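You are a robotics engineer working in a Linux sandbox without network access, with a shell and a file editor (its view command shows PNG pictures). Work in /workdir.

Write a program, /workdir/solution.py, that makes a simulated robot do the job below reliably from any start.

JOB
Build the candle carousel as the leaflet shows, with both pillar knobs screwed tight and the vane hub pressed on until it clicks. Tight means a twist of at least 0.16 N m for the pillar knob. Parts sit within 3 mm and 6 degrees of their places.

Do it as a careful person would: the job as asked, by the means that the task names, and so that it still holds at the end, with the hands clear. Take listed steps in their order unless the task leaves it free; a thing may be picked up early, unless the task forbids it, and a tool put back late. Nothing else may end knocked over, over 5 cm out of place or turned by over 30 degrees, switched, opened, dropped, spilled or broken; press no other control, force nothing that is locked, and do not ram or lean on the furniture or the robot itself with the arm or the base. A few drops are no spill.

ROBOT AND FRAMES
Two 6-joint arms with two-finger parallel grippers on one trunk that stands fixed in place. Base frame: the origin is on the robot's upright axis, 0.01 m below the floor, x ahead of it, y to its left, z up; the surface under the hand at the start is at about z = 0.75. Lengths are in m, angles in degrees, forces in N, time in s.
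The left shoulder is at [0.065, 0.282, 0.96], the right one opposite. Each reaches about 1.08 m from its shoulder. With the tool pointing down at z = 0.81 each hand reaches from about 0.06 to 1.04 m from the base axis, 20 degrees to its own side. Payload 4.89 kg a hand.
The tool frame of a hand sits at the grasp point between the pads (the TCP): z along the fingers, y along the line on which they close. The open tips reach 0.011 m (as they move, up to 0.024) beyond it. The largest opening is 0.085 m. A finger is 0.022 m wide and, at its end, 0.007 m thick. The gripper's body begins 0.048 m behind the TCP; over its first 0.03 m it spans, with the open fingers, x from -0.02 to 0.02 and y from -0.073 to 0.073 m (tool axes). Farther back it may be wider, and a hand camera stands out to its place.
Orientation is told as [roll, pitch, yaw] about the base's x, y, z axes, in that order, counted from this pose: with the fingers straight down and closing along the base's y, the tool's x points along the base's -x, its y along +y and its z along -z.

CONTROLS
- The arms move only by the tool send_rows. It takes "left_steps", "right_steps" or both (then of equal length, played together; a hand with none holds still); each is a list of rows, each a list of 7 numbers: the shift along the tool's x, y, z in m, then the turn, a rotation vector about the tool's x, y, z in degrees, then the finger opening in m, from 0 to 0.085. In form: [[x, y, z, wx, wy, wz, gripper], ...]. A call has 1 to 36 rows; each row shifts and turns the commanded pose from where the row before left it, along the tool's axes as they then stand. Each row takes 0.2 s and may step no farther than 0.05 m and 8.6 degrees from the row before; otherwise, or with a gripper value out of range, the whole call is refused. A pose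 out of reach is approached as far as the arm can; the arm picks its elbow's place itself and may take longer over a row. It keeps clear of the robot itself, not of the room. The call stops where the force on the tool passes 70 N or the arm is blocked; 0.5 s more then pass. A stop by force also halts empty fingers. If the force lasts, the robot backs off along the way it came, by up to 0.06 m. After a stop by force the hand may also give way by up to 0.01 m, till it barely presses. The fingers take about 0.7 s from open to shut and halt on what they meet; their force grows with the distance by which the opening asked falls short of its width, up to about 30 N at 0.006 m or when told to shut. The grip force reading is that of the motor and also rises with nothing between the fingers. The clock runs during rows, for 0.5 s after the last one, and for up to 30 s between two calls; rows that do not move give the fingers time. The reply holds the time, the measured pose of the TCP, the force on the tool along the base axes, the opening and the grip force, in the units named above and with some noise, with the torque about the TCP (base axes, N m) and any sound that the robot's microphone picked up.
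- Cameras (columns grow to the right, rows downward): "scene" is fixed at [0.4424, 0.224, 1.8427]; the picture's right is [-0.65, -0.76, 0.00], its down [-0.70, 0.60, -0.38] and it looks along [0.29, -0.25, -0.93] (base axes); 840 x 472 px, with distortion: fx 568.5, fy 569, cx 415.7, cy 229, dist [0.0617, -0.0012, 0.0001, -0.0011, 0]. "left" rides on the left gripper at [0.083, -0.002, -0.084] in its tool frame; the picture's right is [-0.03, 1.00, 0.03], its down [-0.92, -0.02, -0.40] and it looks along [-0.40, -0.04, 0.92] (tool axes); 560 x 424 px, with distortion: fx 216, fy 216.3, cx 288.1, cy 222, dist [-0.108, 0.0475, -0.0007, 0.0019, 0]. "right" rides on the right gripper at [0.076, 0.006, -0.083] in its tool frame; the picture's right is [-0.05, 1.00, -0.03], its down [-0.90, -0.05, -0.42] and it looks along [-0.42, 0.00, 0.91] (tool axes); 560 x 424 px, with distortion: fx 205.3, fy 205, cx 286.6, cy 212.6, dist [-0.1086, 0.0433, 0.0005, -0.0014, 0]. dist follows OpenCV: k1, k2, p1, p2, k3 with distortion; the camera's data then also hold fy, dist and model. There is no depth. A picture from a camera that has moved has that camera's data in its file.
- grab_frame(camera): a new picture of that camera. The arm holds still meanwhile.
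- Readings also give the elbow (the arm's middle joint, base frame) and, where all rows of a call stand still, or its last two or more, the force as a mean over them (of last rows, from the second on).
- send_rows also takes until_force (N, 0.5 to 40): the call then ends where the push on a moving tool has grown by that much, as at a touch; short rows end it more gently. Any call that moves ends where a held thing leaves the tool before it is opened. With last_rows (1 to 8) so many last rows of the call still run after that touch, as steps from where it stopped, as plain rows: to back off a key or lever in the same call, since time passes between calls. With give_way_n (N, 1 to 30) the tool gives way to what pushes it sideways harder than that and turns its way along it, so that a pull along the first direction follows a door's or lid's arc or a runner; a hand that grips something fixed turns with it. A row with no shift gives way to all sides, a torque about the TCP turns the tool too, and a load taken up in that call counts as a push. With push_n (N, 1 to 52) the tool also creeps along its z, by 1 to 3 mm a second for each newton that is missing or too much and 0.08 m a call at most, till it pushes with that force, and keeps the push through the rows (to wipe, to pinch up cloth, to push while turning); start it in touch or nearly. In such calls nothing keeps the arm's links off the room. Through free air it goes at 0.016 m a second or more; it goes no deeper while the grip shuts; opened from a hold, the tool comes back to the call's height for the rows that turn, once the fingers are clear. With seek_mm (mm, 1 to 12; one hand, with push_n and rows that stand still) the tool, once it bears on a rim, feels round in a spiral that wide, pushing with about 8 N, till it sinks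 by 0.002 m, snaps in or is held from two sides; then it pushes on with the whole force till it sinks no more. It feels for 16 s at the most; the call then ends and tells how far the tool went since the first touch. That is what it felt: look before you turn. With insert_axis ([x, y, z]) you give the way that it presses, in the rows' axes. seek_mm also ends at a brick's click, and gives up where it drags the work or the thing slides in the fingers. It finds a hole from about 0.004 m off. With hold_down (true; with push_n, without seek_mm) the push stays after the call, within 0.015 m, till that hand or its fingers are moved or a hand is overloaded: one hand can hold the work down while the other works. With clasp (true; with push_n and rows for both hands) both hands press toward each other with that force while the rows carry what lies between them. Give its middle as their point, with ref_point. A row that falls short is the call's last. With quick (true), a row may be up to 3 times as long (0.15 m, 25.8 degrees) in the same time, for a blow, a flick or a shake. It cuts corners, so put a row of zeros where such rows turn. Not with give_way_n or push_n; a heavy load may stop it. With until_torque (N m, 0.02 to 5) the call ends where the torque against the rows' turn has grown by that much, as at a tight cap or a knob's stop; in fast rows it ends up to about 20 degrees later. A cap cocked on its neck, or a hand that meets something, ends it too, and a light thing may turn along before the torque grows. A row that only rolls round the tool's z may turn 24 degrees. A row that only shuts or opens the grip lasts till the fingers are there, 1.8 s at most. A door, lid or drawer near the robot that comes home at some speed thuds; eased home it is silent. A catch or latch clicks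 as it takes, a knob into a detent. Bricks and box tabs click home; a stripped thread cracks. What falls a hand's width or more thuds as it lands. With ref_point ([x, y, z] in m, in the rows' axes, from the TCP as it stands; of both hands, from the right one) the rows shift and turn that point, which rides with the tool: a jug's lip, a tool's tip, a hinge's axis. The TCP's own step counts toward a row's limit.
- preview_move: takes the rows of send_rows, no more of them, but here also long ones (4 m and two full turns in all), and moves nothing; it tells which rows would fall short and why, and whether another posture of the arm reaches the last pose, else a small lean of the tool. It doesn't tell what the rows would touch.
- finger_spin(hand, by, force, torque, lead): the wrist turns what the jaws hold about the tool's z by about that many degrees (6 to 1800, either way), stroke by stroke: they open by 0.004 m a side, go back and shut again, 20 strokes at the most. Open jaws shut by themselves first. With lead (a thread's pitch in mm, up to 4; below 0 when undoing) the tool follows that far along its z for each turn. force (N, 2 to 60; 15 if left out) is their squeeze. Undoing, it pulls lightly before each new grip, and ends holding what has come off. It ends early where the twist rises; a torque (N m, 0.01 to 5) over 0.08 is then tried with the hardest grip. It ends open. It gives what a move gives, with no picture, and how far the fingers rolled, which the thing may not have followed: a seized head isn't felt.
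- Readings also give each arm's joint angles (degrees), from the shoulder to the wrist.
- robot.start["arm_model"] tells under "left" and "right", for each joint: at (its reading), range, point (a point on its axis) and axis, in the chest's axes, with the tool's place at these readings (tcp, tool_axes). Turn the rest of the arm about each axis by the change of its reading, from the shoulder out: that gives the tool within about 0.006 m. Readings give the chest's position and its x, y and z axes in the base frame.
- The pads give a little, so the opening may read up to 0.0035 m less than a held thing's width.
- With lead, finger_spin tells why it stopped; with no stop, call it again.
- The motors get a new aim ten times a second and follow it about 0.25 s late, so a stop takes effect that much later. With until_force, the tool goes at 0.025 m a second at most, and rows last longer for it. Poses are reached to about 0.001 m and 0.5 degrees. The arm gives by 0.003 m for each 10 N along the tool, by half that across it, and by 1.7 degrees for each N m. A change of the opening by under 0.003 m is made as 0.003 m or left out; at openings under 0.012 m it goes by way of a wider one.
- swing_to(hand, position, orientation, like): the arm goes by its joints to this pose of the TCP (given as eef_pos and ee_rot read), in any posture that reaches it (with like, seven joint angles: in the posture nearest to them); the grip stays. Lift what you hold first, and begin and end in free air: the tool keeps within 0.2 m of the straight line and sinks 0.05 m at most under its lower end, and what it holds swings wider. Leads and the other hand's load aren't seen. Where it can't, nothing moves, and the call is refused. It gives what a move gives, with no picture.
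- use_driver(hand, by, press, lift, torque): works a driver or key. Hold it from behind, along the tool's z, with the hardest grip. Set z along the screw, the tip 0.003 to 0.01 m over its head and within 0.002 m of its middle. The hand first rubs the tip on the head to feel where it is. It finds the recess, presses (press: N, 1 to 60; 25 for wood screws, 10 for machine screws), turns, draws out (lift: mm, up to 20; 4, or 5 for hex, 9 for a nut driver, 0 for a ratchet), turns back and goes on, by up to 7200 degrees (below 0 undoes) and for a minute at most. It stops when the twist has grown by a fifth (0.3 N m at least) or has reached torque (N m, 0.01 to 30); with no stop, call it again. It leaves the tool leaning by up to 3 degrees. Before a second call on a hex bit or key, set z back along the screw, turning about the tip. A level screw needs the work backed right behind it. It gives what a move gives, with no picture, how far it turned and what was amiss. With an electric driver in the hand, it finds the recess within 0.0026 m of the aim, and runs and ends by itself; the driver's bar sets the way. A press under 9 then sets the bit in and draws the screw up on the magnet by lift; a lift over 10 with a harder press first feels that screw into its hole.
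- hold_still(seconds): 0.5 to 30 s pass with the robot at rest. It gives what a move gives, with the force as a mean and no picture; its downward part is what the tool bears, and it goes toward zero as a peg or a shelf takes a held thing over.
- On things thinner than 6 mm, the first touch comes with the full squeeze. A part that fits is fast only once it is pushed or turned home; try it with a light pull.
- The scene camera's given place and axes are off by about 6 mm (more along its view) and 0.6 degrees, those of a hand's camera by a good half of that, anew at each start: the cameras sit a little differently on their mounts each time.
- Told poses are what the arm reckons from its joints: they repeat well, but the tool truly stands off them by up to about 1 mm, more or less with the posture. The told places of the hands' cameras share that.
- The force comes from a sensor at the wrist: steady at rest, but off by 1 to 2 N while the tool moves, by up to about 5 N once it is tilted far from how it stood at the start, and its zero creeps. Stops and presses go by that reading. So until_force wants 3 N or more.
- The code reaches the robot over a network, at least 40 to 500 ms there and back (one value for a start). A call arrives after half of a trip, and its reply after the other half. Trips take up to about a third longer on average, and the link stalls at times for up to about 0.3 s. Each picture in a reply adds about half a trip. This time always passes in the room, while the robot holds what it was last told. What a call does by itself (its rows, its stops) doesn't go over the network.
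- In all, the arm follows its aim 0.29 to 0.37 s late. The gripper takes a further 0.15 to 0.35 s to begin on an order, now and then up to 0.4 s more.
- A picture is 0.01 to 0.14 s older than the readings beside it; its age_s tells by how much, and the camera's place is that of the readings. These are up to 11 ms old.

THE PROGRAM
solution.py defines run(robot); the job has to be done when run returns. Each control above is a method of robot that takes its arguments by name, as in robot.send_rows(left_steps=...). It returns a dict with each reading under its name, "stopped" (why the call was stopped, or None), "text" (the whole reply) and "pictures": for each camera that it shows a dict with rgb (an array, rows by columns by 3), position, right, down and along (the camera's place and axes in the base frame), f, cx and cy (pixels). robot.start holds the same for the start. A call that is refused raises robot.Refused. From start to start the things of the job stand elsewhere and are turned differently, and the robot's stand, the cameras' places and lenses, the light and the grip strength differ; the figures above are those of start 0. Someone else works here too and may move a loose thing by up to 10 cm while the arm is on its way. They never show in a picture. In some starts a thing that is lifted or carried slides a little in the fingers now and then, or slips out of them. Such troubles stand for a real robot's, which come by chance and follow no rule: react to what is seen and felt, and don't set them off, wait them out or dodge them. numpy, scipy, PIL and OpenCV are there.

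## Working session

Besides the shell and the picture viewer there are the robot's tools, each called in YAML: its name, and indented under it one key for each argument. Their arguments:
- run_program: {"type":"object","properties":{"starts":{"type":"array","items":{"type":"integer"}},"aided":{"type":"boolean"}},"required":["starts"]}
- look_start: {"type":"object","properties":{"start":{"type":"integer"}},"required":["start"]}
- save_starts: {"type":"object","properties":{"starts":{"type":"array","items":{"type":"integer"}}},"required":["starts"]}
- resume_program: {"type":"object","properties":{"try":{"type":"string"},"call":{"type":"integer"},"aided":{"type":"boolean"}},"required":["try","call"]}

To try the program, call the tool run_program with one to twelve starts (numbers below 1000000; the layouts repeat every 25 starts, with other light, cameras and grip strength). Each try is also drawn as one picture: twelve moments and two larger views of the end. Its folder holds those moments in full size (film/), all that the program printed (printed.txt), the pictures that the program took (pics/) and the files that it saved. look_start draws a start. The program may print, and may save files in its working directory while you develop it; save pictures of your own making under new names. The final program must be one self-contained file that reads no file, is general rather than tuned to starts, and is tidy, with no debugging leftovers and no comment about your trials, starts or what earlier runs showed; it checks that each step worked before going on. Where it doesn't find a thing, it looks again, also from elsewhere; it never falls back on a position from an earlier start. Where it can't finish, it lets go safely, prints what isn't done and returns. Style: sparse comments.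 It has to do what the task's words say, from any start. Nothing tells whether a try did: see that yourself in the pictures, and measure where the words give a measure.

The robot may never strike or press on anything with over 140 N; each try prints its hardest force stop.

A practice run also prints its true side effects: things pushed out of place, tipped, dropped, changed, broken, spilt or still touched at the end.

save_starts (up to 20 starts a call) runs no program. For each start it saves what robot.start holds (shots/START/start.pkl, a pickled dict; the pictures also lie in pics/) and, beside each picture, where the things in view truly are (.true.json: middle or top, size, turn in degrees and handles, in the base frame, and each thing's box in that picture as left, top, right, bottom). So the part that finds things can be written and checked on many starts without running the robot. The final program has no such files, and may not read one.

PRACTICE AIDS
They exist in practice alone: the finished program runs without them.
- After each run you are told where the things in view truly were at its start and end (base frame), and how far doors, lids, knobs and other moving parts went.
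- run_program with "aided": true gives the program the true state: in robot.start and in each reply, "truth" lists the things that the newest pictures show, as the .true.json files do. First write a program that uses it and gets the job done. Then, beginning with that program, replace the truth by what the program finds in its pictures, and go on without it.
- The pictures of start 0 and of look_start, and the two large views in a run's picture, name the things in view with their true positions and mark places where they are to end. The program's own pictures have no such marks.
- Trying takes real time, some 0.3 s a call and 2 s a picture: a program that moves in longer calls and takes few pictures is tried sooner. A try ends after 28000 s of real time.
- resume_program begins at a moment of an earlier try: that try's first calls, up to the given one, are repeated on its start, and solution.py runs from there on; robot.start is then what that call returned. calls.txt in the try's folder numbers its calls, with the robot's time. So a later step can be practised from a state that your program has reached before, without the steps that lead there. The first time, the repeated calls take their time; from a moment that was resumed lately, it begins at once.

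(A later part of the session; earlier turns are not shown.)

View /workdir/tmp/a.png

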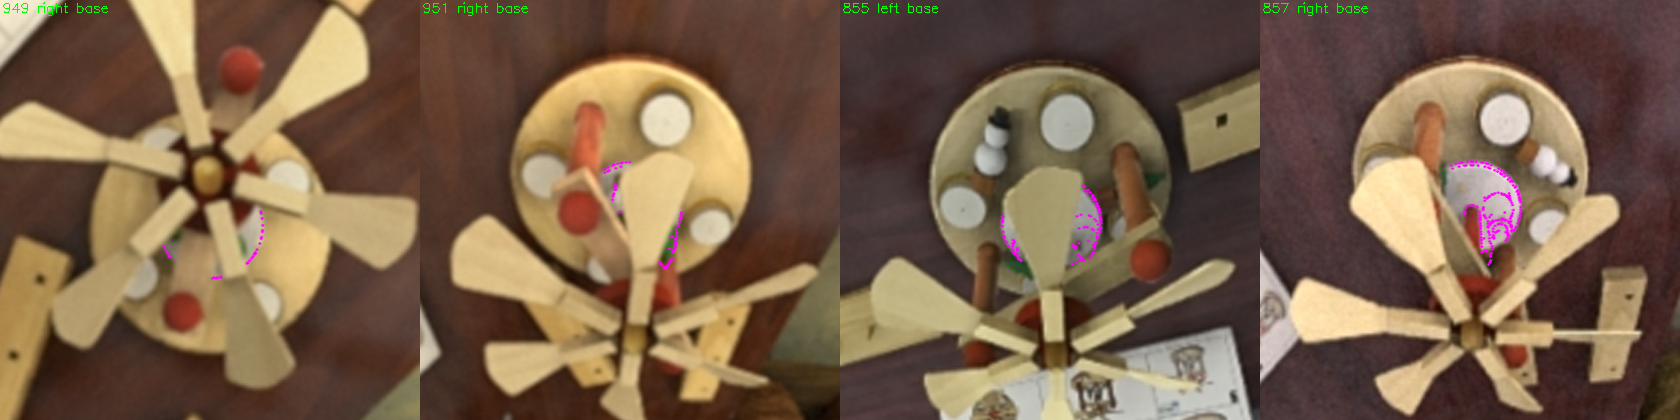

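```bash
cd /workdir && wc -l src/*.py && cat src/09_build.py
```

```text
   101 src/01_geom.py
   106 src/02_shapes.py
    96 src/03_parts.py
   226 src/04_vision.py
   284 src/05_find.py
   203 src/06_arm.py
   265 src/07_plan.py
   315 src/08_work.py
   480 src/09_build.py
  2076 total


# ---------------------------------------------------------------- building

Seats = collections.namedtuple("Seats", "bearer poses entry")
SEATS = {
    "tealight": Seats("base", [frame(cup * MM) for cup in CUPS], 6.5 * MM),
    "turntable": Seats("base", [frame(Z * 22 * MM)], 18 * MM),
    "tree": Seats("turntable", [frame(peg * MM) for peg in PEGS], 10.5 * MM),
    "snowman": Seats("turntable", [frame(peg * MM) for peg in PEGS], 10.5 * MM),
    "pillar": Seats("base", [frame((rod + Z * 22) * MM) for rod in RODS], 134 * MM),
    "crossbar": Seats("base", [frame(Z * 134 * MM)], 46 * MM),
    "knob": Seats("base", [frame((rod + Z * 151.8) * MM) for rod in RODS], 4.5 * MM),
    "hub": Seats("base", [frame(Z * 166 * MM)], 14 * MM),
    "vane": Seats("hub", [frame(polar(20, a, 14.7) * MM, Z * a) for a in np.arange(6) * 60 * DEG], 11.5 * MM),
}
GUIDES = {"crossbar": ["turntable"], "knob": ["crossbar"], "hub": ["crossbar", "turntable"],
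          "tree": ["turntable"], "snowman": ["turntable"], "vane": ["hub"]}
PLUGS = "tealight", "turntable", "vane"
SLACK = {"tealight": 3.3 * MM, "knob": 2.0 * MM, "hub": 4.5 * MM}
PLAY = {"base": freedom(3, 0, 0, 2), "turntable": freedom(0, 0, 2.5, 8), "crossbar": freedom(0.3, 0, 0, 0.2),
        "hub": freedom(0.7, 0.3, 0.5, 8)}
SLIDES = {"knob": (0.7, 0.4, 3, 0.3, 0.7, 0.3), "tealight": (0.5, 0.4, 3, 0.5, 2, 0.5),
          "vane": (2, 0.4, 3, 0.4, 5, 0.8)}
IN_FINGERS = {kind: np.repeat([MM, DEG], 3) * SLIDES.get(kind, (1, 0.4, 3, 0.5, 3, 0.5)) for kind in SEATS}
Rotor = collections.namedtuple("Rotor", "period grip_height grip_width")
ROTORS = {"turntable": Rotor(120, 138 * MM, 5.6 * MM), "hub": Rotor(60, 29.5 * MM, 14 * MM)}
SPINDLE_TIP = Z * 158 * MM
KNOB_TORQUE, KNOB_LEAD, KNOB_TRAVEL = 0.21, 1.25, 7.5 * MM
DROOP = frame(Z * 0.3 * MM, Y * 3 * DEG)


class Builder(Worker):
    """Follows the leaflet."""

    def mounted(self, kind):
        return [t for t in self.scene.all(kind) if isinstance(t.parent, Thing)]

    def to_do(self):
        return [kind for kind in LEAFLET if len(self.mounted(kind)) < KIT[kind]]

    def build(self):
        self.survey()
        tries, inspected = collections.Counter(), False
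        while self.to_do() or not inspected:
            step = (self.to_do() or ["inspection"])[0]
            tries[step] += 1
            if tries[step] > 24 + 8 * KIT.get(step, 0):
                raise Unfinished(f"too many tries at the {step}")
            try:
                self.find_lost()
                if not self.to_do():
                    inspected = self.inspect()
                elif self.base_is_handy(spare=-6 * MM * bool(self.mounted("tealight"))) or self.mounted("turntable"):
                    self.advance(step)
                else:
                    self.shift_base()
            except Trouble as trouble:
                print(f"Trying again: {trouble}.")

    def withdraw(self):
        """Puts down whatever is in hand and takes both arms clear."""
        failures = Trouble, Unfinished, self.robot.Refused
        if arm := self.holder():
            with contextlib.suppress(*failures):
                self.stage(arm.held)
        if arm := self.holder():
            with contextlib.suppress(*failures):
                arm.shift(Z * (self.scene.height - arm.held.place[2]), 4 * MM, until_force=3)
                self.release(arm)
        for arm in self.arms * 2:
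            with contextlib.suppress(*failures):
                self.travel(arm, arm.rest)

    def inspect(self):
        hub = self.the("hub")
        views = self.peer(hub.place, [], 2)
        self.locate(views, [self.the("base"), hub])
        for vane in self.mounted("vane"):
            self.check(vane, views, [self.the("base"), hub])
        return True

    def base_is_handy(self, pose=None, spare=0.0):
        """Whether the main arm reaches the knobs and the hub with its fingers straight down."""
        pose = self.the("base").pose if pose is None else pose
        places = apply(pose, np.array([RODS[0] + Z * 205, RODS[1] + Z * 205, Z * 250]) * MM)
        outward = unit((pose[:3, 3] - self.main.root) * (1, 1, 0))
        return all(self.main.joints(tool_pose(place + outward * (spare + 0.008), heading(outward))) is not None
                   for place in places)

    def shift_base(self):
        """One step toward a base within reach: clears a part out of its way, or else carries it."""
        if arm := self.holder():
            return self.stage(arm.held)
        base = self.the("base")
        space = self.space(base, *self.mounted("tealight"))
        for place, blockers in self.sites(base):
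            goals = [pose for spin in sorted(spins(180, 15), key=lambda spin: -spin[0, 0])
                     if self.base_is_handy(pose := shifted(base.pose @ spin, place - base.place), 0.012)]
            move = goals and space.move(self.arms, base, base.pose, base.sunk, goals[:1], base.sunk, True)
            if move and blockers:
                self.reserved = np.vstack([base.shape.cloud + spot for spot in np.linspace(base.place, place, 4)])
                return self.stage(blockers[0])
            if move:
                self.pick(move)
                return self.set_down(move.arm, move.goal)
        raise Unfinished("the base can't be brought within reach")

    def sites(self, base):
        """Places for the base, the best first, each with the parts that lie in the way to it."""
        floor = Floor(self.table, np.zeros((0, 3)))
        spots = floor.spots[floor.room(ring(0.085, 0)) > 0]
        reach = {arm: norm(spots - arm.root[:2], axis=1) for arm in self.arms}
        ways = spots - base.place[:2]
        costs = 10 * norm(ways, axis=1) + 99 * (reach[self.main] > 0.86) + (reach[self.other(self.main)] > 0.86)
        blocked = {}
        for thing in self.scene.things:
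            if thing is not base:
                points = apply(thing.pose, thing.shape.cloud)[:, :2] - base.place[:2]
                points = points[thin(points, 8 * MM)]
                shares = np.clip(ways @ points.T / ((ways * ways).sum(1)[:, None] + 1e-9), 0, 1)
                distance = norm(points - shares[..., None] * ways[:, None], axis=2).min(1)
                blocked[thing] = distance < min(0.115, norm(points, axis=1).min() - MM)
                small = thing.kind in SEATS and thing.kind not in TALL
                costs += blocked[thing] * (0.7 if small else 99)
                costs += 0.7 * (thing.kind in SEATS) * ramp(cdist(ways, points).min(1), 0.15, 0.115) * ~blocked[thing]
        for k in np.argsort(costs)[:(costs < 99).sum()]:
            yield np.array([*spots[k], self.scene.height]), [t for t in blocked if blocked[t][k]]

    def free_seats(self, kind):
        bearer = self.the(SEATS[kind].bearer)
        taken = [t.local[:3, 3] for t in self.scene.things if t.parent is bearer]
        return [bearer.pose @ seat for seat in SEATS[kind].poses
                if all(norm(seat[:3, 3] - place) > 10 * MM for place in taken)]

    def strays(self):
        """The loose parts that lie on the carousel. One that has fallen onto a seat has to be drawn off it."""
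        strays = [t for t in self.scene.things if t.kind in SEATS and not t.parent
                  and norm((t.middle - self.the("base").place)[:2]) < 0.11]
        for thing in strays:
            if any(norm((seat[:3, 3] - thing.place)[:2]) < 8 * MM for seat in self.free_seats(thing.kind)):
                thing.sunk = max(thing.sunk, SEATS[thing.kind].entry + 12 * MM)
        return strays

    def mounting(self, thing, start, limit=math.inf):
        seats, rise = self.free_seats(thing.kind), SEATS[thing.kind].entry + HOVER
        return self.space(thing).move(self.arms, thing, start, thing.sunk, seats, rise, True, limit)

    def advance(self, kind):
        """One step toward the next part of this kind: picks one up, or sets the one in hand in place."""
        if arm := self.holder():
            wanted = arm.held.kind == kind
            if wanted and arm.grasp.final and arm.misses < 2:
                if put := self.delivery(arm, self.free_seats(kind), SEATS[kind].entry + HOVER):
                    return self.mount(arm, put[1])
            return self.stage(arm.held, onward=wanted)
        loose = self.strays()[:1] or [t for t in self.scene.all(kind) if not t.parent]
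        if loose[0].kind != kind:
            return self.stage(loose[0])
        loose.sort(key=lambda t: self.space(t).covers(t) + norm(t.place - self.the("base").place))
        best = None
        for thing in [t for t in loose if t.fumbles < 2]:
            best = self.turning(thing, thing.pose, best[0] - 1 if best else math.inf) or best
            if best and best[0] < 4.5:
                break
        if best and best[1]:
            return self.turn_rotor(self.the(SEATS[kind].bearer), best[1])
        if best:
            return self.pick(best[2])
        return self.stage(next((t for t in loose if self.space(t).grip(self.arms, t)), loose[0]), onward=True)

    def delivery(self, arm, goals, rise):
        """(cost, goal) for the thing in hand. If it has slid, it may have to be let go a little above."""
        space, thing = self.space(arm.held), arm.held
        for short in (0, 2.5 * MM, 6 * MM)[:2 + (rise == HOVER)]:
            poses = [shifted(goal, Z * short) for goal in goals]
            if put := space.easiest(arm, thing.kind, arm.grasp, inverse(thing.local), poses, rise - short):
                return put[0], shifted(put[1], -Z * short)
        return None

    def turning(self, thing, start, limit=math.inf):
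        """(cost, angle, move): the best way to mount a thing, after turning the rotor by that angle."""
        bearer, best = self.the(SEATS[thing.kind].bearer), None
        before = bearer.local
        for angle in sorted(range(-180, 180, 20), key=abs) if bearer.kind in ROTORS else [0]:
            bearer.local = before @ frame(turn=Z * angle * DEG)
            effort = bool(angle) + abs(angle) / 600
            if move := self.mounting(thing, start, limit - effort):
                limit = move.cost + effort
                best = limit, angle * DEG, move
        bearer.local = before
        return best

    def stage(self, thing, onward=False, depth=0):
        """Picks a thing up, or lays it down, on its way to a better spot on the table."""
        arm, space, options = self.holder(), self.space(thing), []
        if thing.kind in TOPS:
            return self.set_down(arm, frame((*thing.place[:2], self.scene.height), Z * heading(thing.pose[:3, 0])))
        if not arm and not space.grip(self.arms, thing):
            return self.make_room(thing, depth)
        for spot in self.spots(thing, space):
            limit = min([40] + [cost for cost, _ in options])
            if arm:
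                move = self.delivery(arm, [spot], HOVER)
            else:
                above = [shifted(spot, Z * 5 * MM)]
                move = space.move(self.arms, thing, thing.pose, thing.sunk, above, HOVER, False, limit)
            if move:
                then = onward and self.turning(thing, spot, min(20, limit - move[0]))
                options.append((move[0] + (then[0] if then else 20 * onward), move))
        if not options:
            raise Unfinished(f"there is no way to lay the {thing.kind} down")
        move = cheapest(options)[1]
        return self.set_down(arm, move[1]) if arm else self.pick(move)

    def make_room(self, thing, depth):
        blockers, move = self.blockers(thing)
        parts = [t for t in blockers if t.kind != "rack"]
        if parts and depth < 2:
            balls = move.arm.body(thing.pose @ move.hold)
            self.reserved = np.vstack([ring(ball[3] * share, 0, ball[:3]) for ball in balls[20:] for share in (0.5, 1)])
            return self.stage(parts[0], depth=depth + 1)
        if not any(self.shift_rack(rack, thing, set(blockers) - {rack}) for rack in blockers if rack not in parts):
            raise Unfinished(f"there is no room to grip the {thing.kind}")
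        return None

    def turn_rotor(self, rotor, angle):
        before, (_, height, width) = rotor.local, ROTORS[rotor.kind]
        place = apply(rotor.pose, Z * (height + tip_reach(width)))
        arm = self.main
        pose = tool_pose(place, heading(place - arm.root) - angle / 2)
        then = [turned(pose, Z * angle * k / 4, place) for k in range(5)]
        self.travel(arm, shifted(pose, Z * 0.03), then, width + 0.024)
        self.locate([self.look(arm)], [self.the("base"), rotor])
        place = apply(rotor.pose, Z * (height + tip_reach(width)))
        arm.move(shifted(pose, place - pose[:3, 3]), until_force=6)
        arm.set_grip(0)
        arm.move(turned(arm.aim, Z * angle, place))
        rotor.local = before @ frame(turn=Z * angle)
        arm.set_grip(width + 0.024)
        arm.shift(Z * 0.03)
        self.locate([self.look(arm)], [self.the("base"), rotor])

    def watch(self, arm, point, then):
        """Sets the other hand's camera where it sees the held thing meet its seat from the side."""
        watcher, thing, space = self.other(arm), arm.held, self.space()
        balls = np.vstack([arm.body(pose) for pose in [arm.aim, *then]])
        low = shifted(arm.pose, -Z * 0.012)
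        solids = [(t.shape, low @ t.local if t is thing else t.pose) for t in self.scene.things]
        solids.append((arm.hand(arm.opening).shape, low))
        chosen = np.argsort(norm(thing.shape.skin[:200], axis=1))[:90]
        skin = apply(low @ thing.local, thing.shape.skin[chosen] + 2 * MM * thing.shape.normals[chosen])
        seat = ring(6 * MM, (3 if thing.kind in PLUGS else -4) * MM, point)
        candidates = [(watcher.aim, point - apply(watcher.aim, watcher.lens[:3, 3]))]
        ahead = unit(candidates[0][1]) @ (watcher.aim @ watcher.lens)[:3, :3]
        candidates = candidates * int(ahead[2] > 0.85 and -0.4 < ahead[1] < -0.05)
        candidates += outlooks(watcher, point, (8, 18, 28, 40, 55), (0.17, 0.21, 0.26, 0.33))
        queue = sorted((6 * norm(sight) - 2 * min(0.8, abs(unit(sight) @ low[:3, 1])) + watcher.effort(pose), k, False)
                       for k, (pose, sight) in enumerate(candidates))
        while queue:
            cost, k, rated = heapq.heappop(queue)
            pose, sight = candidates[k]
            if rated:
                if legs := [[]] if pose is watcher.aim else space.route(watcher, pose, 0, arm.body(arm.aim), WIDE):
                    self.drive(watcher, legs, WIDE)
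                    return [arm, watcher]
            elif apart(watcher, [pose], balls, 0.03) and space.room(watcher, pose, WIDE) > TRANSIT + 4 * MM:
                seen = [in_sight(point - sight, points, solids, balls[:ARM_BALLS]).mean() for points in (skin, seat)]
                heapq.heappush(queue, (cost + ramp(seen[0], 0.3, 0) + 1.5 * ramp(seen[1], 0.6, 0), k, True))
        return [arm]

    def riders(self, rotor):
        return [t for t in self.scene.things if t.parent is rotor and rotor.kind in ROTORS]

    def play(self, part):
        return freedom(0, 0, 0.1, 8) if part.kind == "turntable" and self.mounted("crossbar") else PLAY[part.kind]

    def measure(self, views, guides, thing=None, reaches=COARSE):
        """Fits the guiding parts and the thing over them together, so that the cameras' errors cancel."""
        parts = [(t, t.local, np.eye(4), self.play(t)) for t in guides]
        if thing and thing.parent in self.arms:
            pad = thing.parent.pads()
            parts.append((thing, pad, inverse(pad) @ thing.local, IN_FINGERS[thing.kind]))
        elif thing:
            parts.append((thing, thing.local, np.eye(4), freedom(1, 1, 3, 3)))
        tolds, sigmas = [view.told for view in views], np.array([part[3] for part in parts])

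        def update(x):
            changes = np.zeros(sigmas.shape)
            changes[sigmas > 0] = x[3 * len(views):]
            for view, told, shift in zip(views, tolds, x[:3 * len(views)].reshape(-1, 3)):
                view.told = shifted(told, shift)
            for (part, before, after, _), change in zip(parts, changes):
                part.local = before @ frame(change[:3], change[3:]) @ after

        shown = dict.fromkeys(t for part in parts for t in [part[0], *self.riders(part[0])])
        focus = thing and apply(thing.pose, np.array([Z * 0] + RODS * (thing.kind == "crossbar")) * MM)
        solve(list(itertools.product(shown, views)), update, [0.7 * MM] * 3 * len(views) + [*sigmas[sigmas > 0]],
              self.scene.things, reaches, focus)
        return [agreement(part[0], views, self.scene.things) for part in parts]

    def locate(self, views, guides, thing=None):
        """Measures the guiding parts, searching farther for any that doesn't fit, and then a held thing."""
        things, befores = self.scene.things, [part.local for part in guides]
        scores = self.measure(views, guides)
        for part, before, score in zip(guides, befores, scores):
            if score < 0.55 and part.kind != "crossbar":
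                period = ROTORS[part.kind].period if part.kind in ROTORS else 20
                axes, trials = part.pose, [(-score - 0.06, part.local)]
                for part.local in [before @ spin for spin in spins(period, period / 8)]:
                    fit = refine(part, views, self.play(part), things, axes, reaches=(8, 6, 4, 2))
                    trials.append((-fit, part.local))
                part.local = cheapest(trials)[1]
        for rotor in [part for part in guides if self.riders(part)]:
            trials, fitted = [], rotor.local
            for angle in range(0, 360, ROTORS[rotor.kind].period):
                rotor.local = fitted @ frame(turn=Z * angle * DEG)
                fit = sum(rating(rider, views, things) for rider in self.riders(rotor))
                trials.append((0.25 * bool(angle) - fit, rotor.local))
            rotor.local = cheapest(trials)[1]
        if thing:
            self.find_in_fingers(views, thing)
        if thing or min(scores) < 0.55:
            scores = self.measure(views, guides, thing, FINE)
        if scores[0] < 0.3 and not guides[0].alarms:
            guides[0].lost = True
            raise Trouble("the base has been moved")

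    def find_in_fingers(self, views, thing):
        """Tries the ways in which a held thing may have slid. The farther, the better it has to fit."""
        arm, play, trials = thing.parent, IN_FINGERS[thing.kind], []
        arm.settle()
        pad = arm.pads()
        origins = inverse(pad) @ thing.local, inverse(arm.hold @ pad)
        near = [frame(Z * by * MM, Y * turn * DEG) @ origins[0] for by in (0, 3, 6) for turn in (0, -4, 4)]
        far = [frame((x * MM, 0, z * MM), Y * turn * DEG) @ origins[0]
               for x, z, turn in itertools.product((-6, 0, 6), (0, 8), (-24, -10, 0, 10, 24))]
        for starts, reaches in (([*near, origins[1]], FINE), (near[:1], COARSE), (far, COARSE)):
            for start in starts if starts is not far or cheapest(trials)[0] > -0.5 else []:
                thing.local = pad @ start
                score = refine(thing, views, play, self.scene.things, arm.pose @ pad, reaches=reaches)
                slips = [inverse(pad) @ thing.local @ inverse(origin) for origin in origins]
                slip = min(norm([*slip[:3, 3], *turn_of(slip)] / play) + 0.5 * k for k, slip in enumerate(slips))
                trials.append((0.025 * slip - score, thing.local))
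        thing.local = cheapest(trials)[1]

    def mount(self, arm, goal):
        thing, kind = arm.held, arm.held.kind
        bearer, entry = self.the(SEATS[kind].bearer), SEATS[kind].entry
        guides = [self.the(name) for name in ["base", *GUIDES.get(kind, [])]]
        seat, pose = inverse(bearer.pose) @ goal, goal @ inverse(thing.local)
        hover, then = shifted(pose, Z * (entry + HOVER)), [pose, backed(pose)]
        aside = pose[:3, 1] * math.copysign(0.035, pose[:3, 1] @ (arm.root - pose[:3, 3]))
        then += {"crossbar": [shifted(hover, aside)], "knob": [pose @ spin for spin in spins(360, 30)]}.get(kind, [])
        self.shunned.append(pose)
        arm.misses, arm.clicks = arm.misses + 1, 0
        self.travel(arm, hover, then)
        cameras = self.watch(arm, goal[:3, 3] + Z * entry, then)

        def target():
            return bearer.pose @ seat

        def spindle():
            return shifted(target(), (apply(guides[1].pose, SPINDLE_TIP) - target()[:3, 3]) * (1, 1, 0))

        try:
            self.locate([self.look(camera) for camera in cameras], guides, thing)
            if kind == "crossbar":
                self.engage(cameras, guides, spindle, entry, 30 * MM, aside)
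                turntable, entry = guides.pop(), 22.5 * MM
                turntable.local = frame(turntable.local[:3, 3], Z * heading(turntable.local[:3, 0]))
            self.engage(cameras, guides, target, entry)
        except Trouble:
            if arm.held:
                arm.shift(Z * max(0, hover[2, 3] - arm.aim[2, 3]), 0.006)
            raise
        if kind == "hub":
            self.press_home(arm)
        if kind == "knob":
            self.tighten(arm)
        self.release(arm)
        thing.attach(bearer)
        thing.local = seat @ {"vane": DROOP, "knob": frame(-Z * KNOB_TRAVEL)}.get(kind, np.eye(4))
        views = [self.look(camera) for camera in cameras]
        if kind in ("knob", "hub"):
            self.locate(views, guides + [thing] * (kind == "hub"))
        else:
            self.check(thing, views, guides)
        self.start_afresh()
        for view in views:
            self.audit(view)

    def check(self, thing, views, guides):
        """Sees whether a mounted thing sits in its place. If not, it counts as loose again."""
        seat = thing.local
        for thorough in (False, True):
            if thorough:
                thing.local = seat
                self.locate(views, guides)
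            score = self.measure(views, guides, thing)[-1]
            off = inverse(seat) @ thing.local
            if score > (0.3 if thorough else 0.5) and norm(off[:3, 3]) < 3 * MM and lean(off) < 6 * DEG:
                thing.local = seat @ frame(turn=turn_of(off) * (thing.kind in PLAY))
                return
        thing.attach(None)
        thing.sunk, thing.lost = SEATS[thing.kind].entry + 12 * MM, score < 0.5
        raise Trouble(f"the {thing.kind} does not sit right")

    def engage(self, cameras, guides, target, entry, end=0.0, aside=0):
        """Lines the held thing up over its seat and lowers it by touch until it is `end` above it."""
        arm = cameras[0]
        thing = arm.held
        slack = SLACK.get(thing.kind, 2.3 * MM)

        def over(height, offset):
            pose = shifted(target(), Z * height + offset) @ inverse(thing.local)
            if arm.joints(pose) is not None and gap(pose, arm.aim)[1] < 10 * DEG:
                arm.move(pose, 4 * MM, until_force=6)
            if np.greater(gap(pose, arm.aim), (3 * MM, 5 * DEG)).any():
                arm.misses -= 0.6
                raise Trouble(f"the {thing.kind} could not be lined up")
            arm.trim(thing.local[:3, 3], [*(target()[:3, 3] + offset)[:2], thing.place[2]])

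        def left():
            return thing.place[2] - target()[2, 3] - end

        for attempt in range(4):
            over(entry + 5 * MM, aside)
            self.locate([self.look(camera) for camera in cameras], guides, thing)
            over(entry + 3 * MM, polar(1.2 * MM * (attempt > 1), attempt * math.pi + arm.misses * 1.6))
            arm.shift(-Z * min(left() + 2.5 * MM * (not end), 0.024), 1.5 * MM, until_force=4.5)
            stalls = int(left() > entry - end - 1.5 * MM)
            while left() > (slack if stalls else 1.2 * MM) and stalls < 3:
                before = left()
                if stalls != 1:
                    far = left() > 0.02
                    arm.shift(-Z * (left() - 0.01 if far else left() + 2.5 * MM), (4 if far else 1.5) * MM,
                              until_force=7, give_way_n=2)
                elif SEATS[thing.kind].bearer == "base" and not end and (attempt or left() < entry - 4 * MM):
                    arm.seek()
                elif left() > entry - end - 1.5 * MM:
                    break
                stalls = stalls + 1 if before - left() < 1.5 * MM else 0
            if left() < slack:
                return
            arm.shift(Z * (entry - end + 5 * MM - left()), 0.006)
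        raise Trouble(f"the {thing.kind} does not go in")

    def press_home(self, arm):
        light = arm.force[2]
        for _ in range(18):
            if not arm.clicks and arm.force[2] - light < 52:
                arm.shift(-Z * 2 * MM)
        arm.move(seated := arm.pose)
        if not arm.clicks:
            if arm.shift(Z * 0.03, 2 * MM, until_force=5):
                raise Trouble("the hub did not click")
            arm.move(seated, 2 * MM)

    def tighten(self, arm):
        knob, top = arm.held, arm.pose[2, 3]
        for _ in range(7):
            arm.spin(by=1800, force=15, torque=KNOB_TORQUE, lead=KNOB_LEAD)
            if "torque asked" in (arm.stopped or "") and top - arm.pose[2, 3] > KNOB_TRAVEL / 2:
                return
            if "on nothing" in (arm.stopped or ""):
                self.release(arm)
                knob.lost = True
                raise Trouble("the knob fell off its rod")
        raise Unfinished("a knob does not come tight")


def run(robot):
    builder = Builder(robot)
    try:
        builder.build()
        print("The carousel is built.")
    except (Trouble, Unfinished, robot.Refused) as reason:
        print(f"Stopped, as {reason}. Not done: {', '.join(builder.to_do()) or 'the last look at the vanes'}.")
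    builder.withdraw()
```

```bash
cd /workdir && cat src/08_work.py
```

```text
# ---------------------------------------------------------------- handling

SURVEY = [(0.70, -0.50, 0, 0), (0.88, -0.52, 0, 20), (0.84, -0.42, 90, 25), (0.88, -0.25, 10, 20),
          (0.82, -0.28, -90, 10), (0.85, -0.05, 30, 20), (0.70, -0.08, 0, -5), (0.68, -0.25, 165, 0)]
LEAFLET = ["tealight", "turntable", "tree", "snowman", "pillar", "crossbar", "knob", "hub", "vane"]
HOVER = 18 * MM
RACK_LEEWAY = 40 * MM
# A tealight's foil cup gives way under the full squeeze.
NARROWEST = {"tealight": 34 * MM}


class Worker:
    """Moves the arms about the table and keeps track of the things on it."""

    def __init__(self, robot):
        self.robot, self.scene = robot, Scene()
        self.arms = [Arm(robot, side) for side in ("right", "left")]
        self.main, self.table = self.arms[0], None
        self.start_afresh()

    def start_afresh(self):
        self.shunned, self.reserved = [], np.zeros((0, 3))
        for thing in self.scene.things:
            thing.alarms = 0

    def other(self, arm):
        return self.arms[arm is self.arms[0]]

    def the(self, kind):
        return self.scene.all(kind)[0]

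    def space(self, *without):
        return Space(self.scene, without, self.shunned)

    def holder(self):
        return next((arm for arm in self.arms if arm.held), None)

    def go(self, arm, stops):
        poses = [pose for a, b in zip([arm.aim] + stops, stops) for pose in arm.glide(a, b)]
        if poses and (not arm.follow(poses) or gap(arm.pose, stops[-1])[0] > 8 * MM):
            arm.follow([arm.aim] * 3)
            if gap(arm.pose, stops[-1])[0] > 8 * MM:
                arm.aim = arm.pose
                raise Trouble(f"the {arm.side} arm did not arrive")
        arm.aim = between(arm.aim, arm.pose, 0.5 * bool(poses))

    def drive(self, arm, legs, grip=None):
        """Follows a route. The fingers take their new opening up in the open."""
        for leg in legs:
            self.go(arm, leg)
            if grip and grip != arm.grip:
                arm.set_grip(grip)

    def travel(self, arm, goal, then=(), grip=None):
        """Brings the tool to the goal. The other arm makes way, also for the poses that will follow."""
        other, space = self.other(arm), self.space(arm.held)
        lowest = 0.21 * any(t.lost for t in self.scene.things)
        balls = other.body(other.aim)
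        legs = apart(arm, [goal, *then], balls) and space.route(arm, goal, lowest, balls, grip)
        if not legs and gap(other.aim, other.rest)[0] > 0.01:
            self.drive(other, self.space(other.held).route(other, other.rest, lowest, arm.body(arm.aim)) or [])
            balls = other.body(other.aim)
            legs = apart(arm, [goal, *then], balls) and space.route(arm, goal, lowest, balls, grip)
        if not legs:
            raise Trouble(f"no free way for the {arm.side} arm")
        self.drive(arm, legs, grip)

    def look(self, arm):
        other = self.other(arm)
        hands = [(a.hand(a.opening).shape, a.pose) for a in self.arms]
        return View(arm.picture(), arm, hands, other.body(other.pose)[:ARM_BALLS])

    def audit(self, view):
        """Marks the loose things that should show in this view and don't."""
        for thing in self.scene.things:
            distance, above = norm(view.eye - thing.middle), view.eye[2] - thing.middle[2]
            if not (thing.parent or thing.alarms or thing.kind == "leaflet") and distance < min(0.4, above / 0.4):
                others, before = [t for t in self.scene.things if t is not thing], thing.pose
                points = apply(before, thing.shape.skin[thing.shape.lit(before)[:24]])
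                if view.unblocked(points, others).mean() > 0.8 and rating(thing, [view], others) < 0.2:
                    thing.lost |= not self.confirm(thing, [view])
                    if gap(before, thing.pose)[0] < 5 * MM:
                        thing.pose = before

    def confirm(self, thing, views):
        """Fits a resting thing anew. Returns whether it is there."""
        before, things = thing.pose, self.scene.things
        turn = 5 * (len(symmetries(thing.kind)) < 3 or thing.kind == "hub" or lean(before) > 20 * DEG)
        if refine(thing, views, freedom(3, 0, 0, turn), things) > 0.6:
            return True
        if rating(thing, views, things) > 0.55 * SURE.get(thing.kind, 0.48):
            return True
        thing.pose = before
        return False

    def photograph(self, turn=0.0):
        views = []
        for arm in self.arms:
            goals = [tool_pose(np.array([x, y, 1.0]) * arm.mirror, (yaw - turn) * DEG * arm.mirror[1], tilt * DEG)
                     for x, y, yaw, tilt in SURVEY]
            for goal in goals + [arm.rest]:
                grip = None if arm.held else WIDE
                if self.table is None:
                    self.drive(arm, [[goal]], grip)
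                elif arm.joints(goal) is not None and self.space(arm.held).room(arm, goal, grip) > TRANSIT:
                    with contextlib.suppress(Trouble):
                        self.travel(arm, goal, grip=grip)
                if goal is not arm.rest:
                    views.append(self.look(arm))
        return views

    def survey(self):
        scene, views = self.scene, []
        for arm in self.arms:
            self.go(arm, [arm.rest])
        for turn in (0, 35, 70):
            views += self.photograph(turn)
            scene.survey(views)
            missing = [kind for kind in ["base", *LEAFLET] if len(scene.all(kind)) < KIT[kind]]
            if not missing:
                break
        else:
            raise Unfinished("not found: " + ", ".join(missing))
        self.table = np.vstack([apply(t.pose, t.shape.cloud) if t.kind in TOPS else t.middle
                                for t in scene.things if t.kind != "leaflet"])[:, :2]
        self.main = min(self.arms, key=lambda arm: norm(self.the("turntable").place - arm.root))
        rise = self.feel_table() - scene.height
        if abs(rise) < 6 * MM:
            scene.height += rise
            for thing in scene.things:
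                thing.pose = shifted(thing.pose, Z * rise)
        scene.calibrate(views, (3, 2, 2), 1e-6)
        for thing in scene.things:
            tilt = 4 * (lean(thing.pose) > DEG or thing.kind == "vane")
            refine(thing, best_views(thing, views, 5), freedom(2, tilt / 2, tilt, 2), scene.things, reaches=(3, 2, 2))

    def feel_table(self):
        arm, space = self.other(self.main), self.space()
        floor = Floor(self.table, space.points)
        distance = norm(floor.spots - arm.root[:2], axis=1)
        spot = floor.spots[(np.minimum(floor.room(np.zeros((1, 3))), 0.06) - abs(distance - 0.78) / 5).argmax()]
        place = np.array([*spot, self.scene.height + tip_reach(0.02) + 0.03])
        self.travel(arm, tool_pose(place, heading(place - arm.root)), grip=0.02)
        arm.shift(-Z * 0.02, until_force=5)
        arm.shift(-Z * 0.02, MM, until_force=3)
        height = arm.pose[2, 3] - tip_reach(arm.grip)
        arm.shift(Z * 0.03)
        return height

    def peer(self, point, views, count):
        """These views and more of a point, each from a new side."""
        if not count:
            return views
        sights = [unit(point - view.eye) for view in views]
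        options = []
        for arm in self.arms:
            for pose, sight in outlooks(arm, point, (45, 60, 75), (0.3, 0.36, 0.42)):
                if not arm.held and pose[2, 3] > self.scene.height + 0.2:
                    novelty = min([0.8] + [norm(unit(sight) - s) for s in sights])
                    options.append((6 * norm(sight) - 3 * novelty + arm.effort(pose), arm, pose))
        space = self.space()
        for _, arm, pose in sorted(options, key=lambda option: option[0]):
            if space.room(arm, pose, WIDE) > TRANSIT:
                with contextlib.suppress(Trouble):
                    self.travel(arm, pose, grip=WIDE)
                    break
        else:
            raise Trouble("there is no free place to look from")
        return self.peer(point, views + [self.look(arm)], count - 1)

    def find_lost(self):
        scene = self.scene
        for thing in [t for t in scene.things if t.lost]:
            print(f"Looking for the {thing.kind}.")
            point = np.array([*thing.middle[:2], scene.height])
            views, region = [], (point - 0.22, point + 0.22)
            for count in (3, 2, 0):
                views = self.peer(point, views, count)
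                if not count:
                    views, region = views + self.photograph(), TABLE
                known = Scene(scene.height, [t for t in scene.things if not t.lost and not t.rides(thing)])
                found = known.search(thing.kind, 1, views, region, [thing.pose])
                if found and (found[0].rating > SURE.get(thing.kind, 0.48) * (0.7 + count / 10)):
                    thing.alarms += norm(found[0].middle - thing.middle) < 4 * MM
                    flipped = thing.kind == "base" and found[0].pose[:3, 0] @ thing.pose[:3, 0] < 0
                    thing.pose, thing.lost = found[0].pose @ frame(turn=Z * math.pi * flipped), False
                    break
            else:
                raise Unfinished(f"a {thing.kind} is nowhere to be seen")

    def pick(self, move):
        arm, thing, grasp = move.arm, move.thing, move.grasp
        if thing.kind in TOPS:
            self.travel(self.other(arm), self.other(arm).rest)
        self.shunned.append(thing.pose @ move.hold)
        self.travel(arm, backed(thing.pose @ move.hold), [thing.pose @ move.hold], grasp.wide)
        for far, near in ((0.06, 0.02), (0.02, 0)):
            view = self.look(arm)
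            thing.lost = not self.confirm(thing, [view]) and not thing.alarms
            self.audit(view)
            if any(t.lost for t in self.scene.things):
                self.shunned.pop()
                arm.move(backed(arm.aim, 0.06 - far))
                raise Trouble("something has been moved")
            goal = thing.pose @ move.hold
            arm.move(backed(goal, far))
            if not arm.move(backed(goal, near), until_force=6) and gap(arm.pose, goal)[0] > 2.5 * MM:
                arm.move(backed(goal))
                thing.lost = True
                raise Trouble(f"the fingers met something beside the {thing.kind}")
        if not arm.stopped:
            arm.trim(grasp.pad, apply(goal, grasp.pad))
        arm.set_grip(NARROWEST.get(thing.kind, 0))
        if not (arm.gripping and -6 * MM < arm.opening - grasp.width < (2 if grasp.final else 6) * MM):
            arm.set_grip(grasp.wide)
            arm.move(backed(goal))
            thing.lost, thing.fumbles = True, thing.fumbles + 1
            raise Trouble(f"the {thing.kind} was not gripped properly")
        thing.attach(arm)
        arm.held, arm.grasp, arm.hold = thing, grasp, move.hold
        arm.misses = thing.alarms = thing.fumbles = thing.rejections = 0
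        arm.settle()
        start = arm.aim
        if not arm.shift(Z * thing.sunk, 0.008, **{} if thing.kind in TOPS else {"until_force": 4}):
            arm.move(start, 2 * MM)
            self.release(arm)
            thing.lost = True
            raise Trouble(f"the {thing.kind} is stuck")
        self.shunned.pop()

    def release(self, arm):
        thing, grasp = arm.let_go(), arm.grasp
        arm.set_grip(arm.opening + min(8 * MM, grasp.wide - grasp.width))
        for back in (0.06, 0.04, 0.02):
            if arm.joints(backed(arm.aim, back)) is not None:
                arm.move(backed(arm.aim, back), 0.012)
                break

    def set_down(self, arm, goal):
        thing = arm.held
        pose = goal @ inverse(thing.local)
        if thing.kind in TOPS:
            end = shifted(pose, Z * thing.sunk)
            turns = arm.glide(arm.aim, end, 0.008, 3 * DEG)
            places = np.linspace(arm.aim[:3, 3], end[:3, 3], len(turns) + 1)[1:]
            if not arm.follow([shifted(turn, place - turn[:3, 3]) for turn, place in zip(turns, places)]):
                raise Trouble(f"the {thing.kind} met something")
        else:
            self.travel(arm, shifted(pose, Z * HOVER), [pose])
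        arm.move(shifted(pose, -Z * 1.5 * MM), 2 * MM, until_force=3.5 + 3 * (thing.kind == "base"))
        self.release(arm)
        thing.pose, thing.sunk = goal, min(thing.sunk, HOVER)
        thing.lost = not self.confirm(thing, [self.look(arm)]) or thing.kind == "crossbar" and lean(goal) > DEG

    def spots(self, thing, space):
        """Poses in which the thing could wait on the table, in easy reach of both arms."""
        floor = Floor(self.table, np.vstack([space.points, self.reserved]))
        rests = LYING.get(thing.kind, [np.eye(4)])
        if thing.kind == "crossbar" and lean(thing.pose) > 30 * DEG:
            rests = [resting("crossbar", math.copysign(40, thing.pose[2, 1]))]
        reach = np.array([norm(floor.spots - arm.root[:2], axis=1) for arm in self.arms])
        wanted = [self.main, self.holder() or min(self.arms, key=lambda arm: norm(thing.place - arm.root))]
        costs = sum(ramp(reach[self.arms.index(arm)], 0.74, 1.14) * 8 for arm in wanted)
        costs += norm(floor.spots - thing.place[:2], axis=1)
        long = thing.kind in ("vane", "crossbar", "turntable")
        for spin, rest in itertools.product(spins(360, 30) if long else [np.eye(4)] * 4, rests):
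            rest = spin @ shifted(rest, apply(rest, thing.shape.middle) * (-1, -1, 0))
            room = floor.room(apply(rest, thing.shape.cloud))
            best = (costs + 2 * ramp(room, 0.06, 0.01) + 9 * (room < 0.012)).argmin()
            if room[best] >= 0.012:
                yield shifted(rest, (*floor.spots[best], self.scene.height))
            costs += (0.15 if long else 2) * (norm(floor.spots - floor.spots[best], axis=1) < 0.05)

    def blockers(self, thing):
        """The fewest loose things that must give way before this one can be gripped, and that grip."""
        loose = [t for t in self.scene.things if t.kind in (*LEAFLET, "rack") and not t.parent and t is not thing]
        move = self.space(thing, *loose).grip(self.arms, thing)
        if not move:
            raise Unfinished(f"there is no way to grip the {thing.kind}")
        for other in sorted(loose, key=lambda t: -t.shape.radius):
            rest = [t for t in loose if t is not other]
            space = self.space(thing, *rest)
            if space.cost(move.arm, thing.pose @ move.hold, move.grasp, thing.sunk, math.inf) < math.inf:
                loose = rest
            elif instead := space.grip(self.arms, thing):
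                loose, move = rest, instead
        return loose, move

    def shift_rack(self, rack, thing, ignored):
        """Moves a rack aside, by as little as lets the fingers at a thing beside it."""
        space, before, options = self.space(rack), rack.pose, []
        riders = [t for t in self.scene.things if t.kind in LEAFLET and t.place[2] > rack.place[2] + 18 * MM
                  and rack.shape.contains(apply(inverse(before), [t.place - Z * 12 * MM]))[0]]
        around = apply(inverse(before), self.space(rack, *riders).points)
        crowding = rack.shape.contains(around, 3 * MM).sum()
        for radius, angle in itertools.product((20 * MM, 32 * MM), np.arange(0, 360, 30) * DEG):
            way = polar(radius, angle)
            bumps = max(rack.shape.contains(around - way * share, 3 * MM).sum() for share in (0.5, 1))
            rack.pose = before @ frame(way)
            if norm(rack.strayed + way) < RACK_LEEWAY and bumps <= crowding:
                move = self.space(thing, *ignored).grip(self.arms, thing)
                options.append(move and (move.cost + 30 * radius + bumps / 10, way))
        rack.pose = before
        best, move = cheapest(options), space.grip(self.arms, rack)
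        if not (best and move):
            return False
        self.pick(move)
        rack.strayed = rack.strayed + best[1]
        for rider in riders:
            rider.pose = shifted(rider.pose, before[:3, :3] @ best[1])
        self.set_down(move.arm, before @ frame(best[1]))
        thing.lost = True
        return True
```

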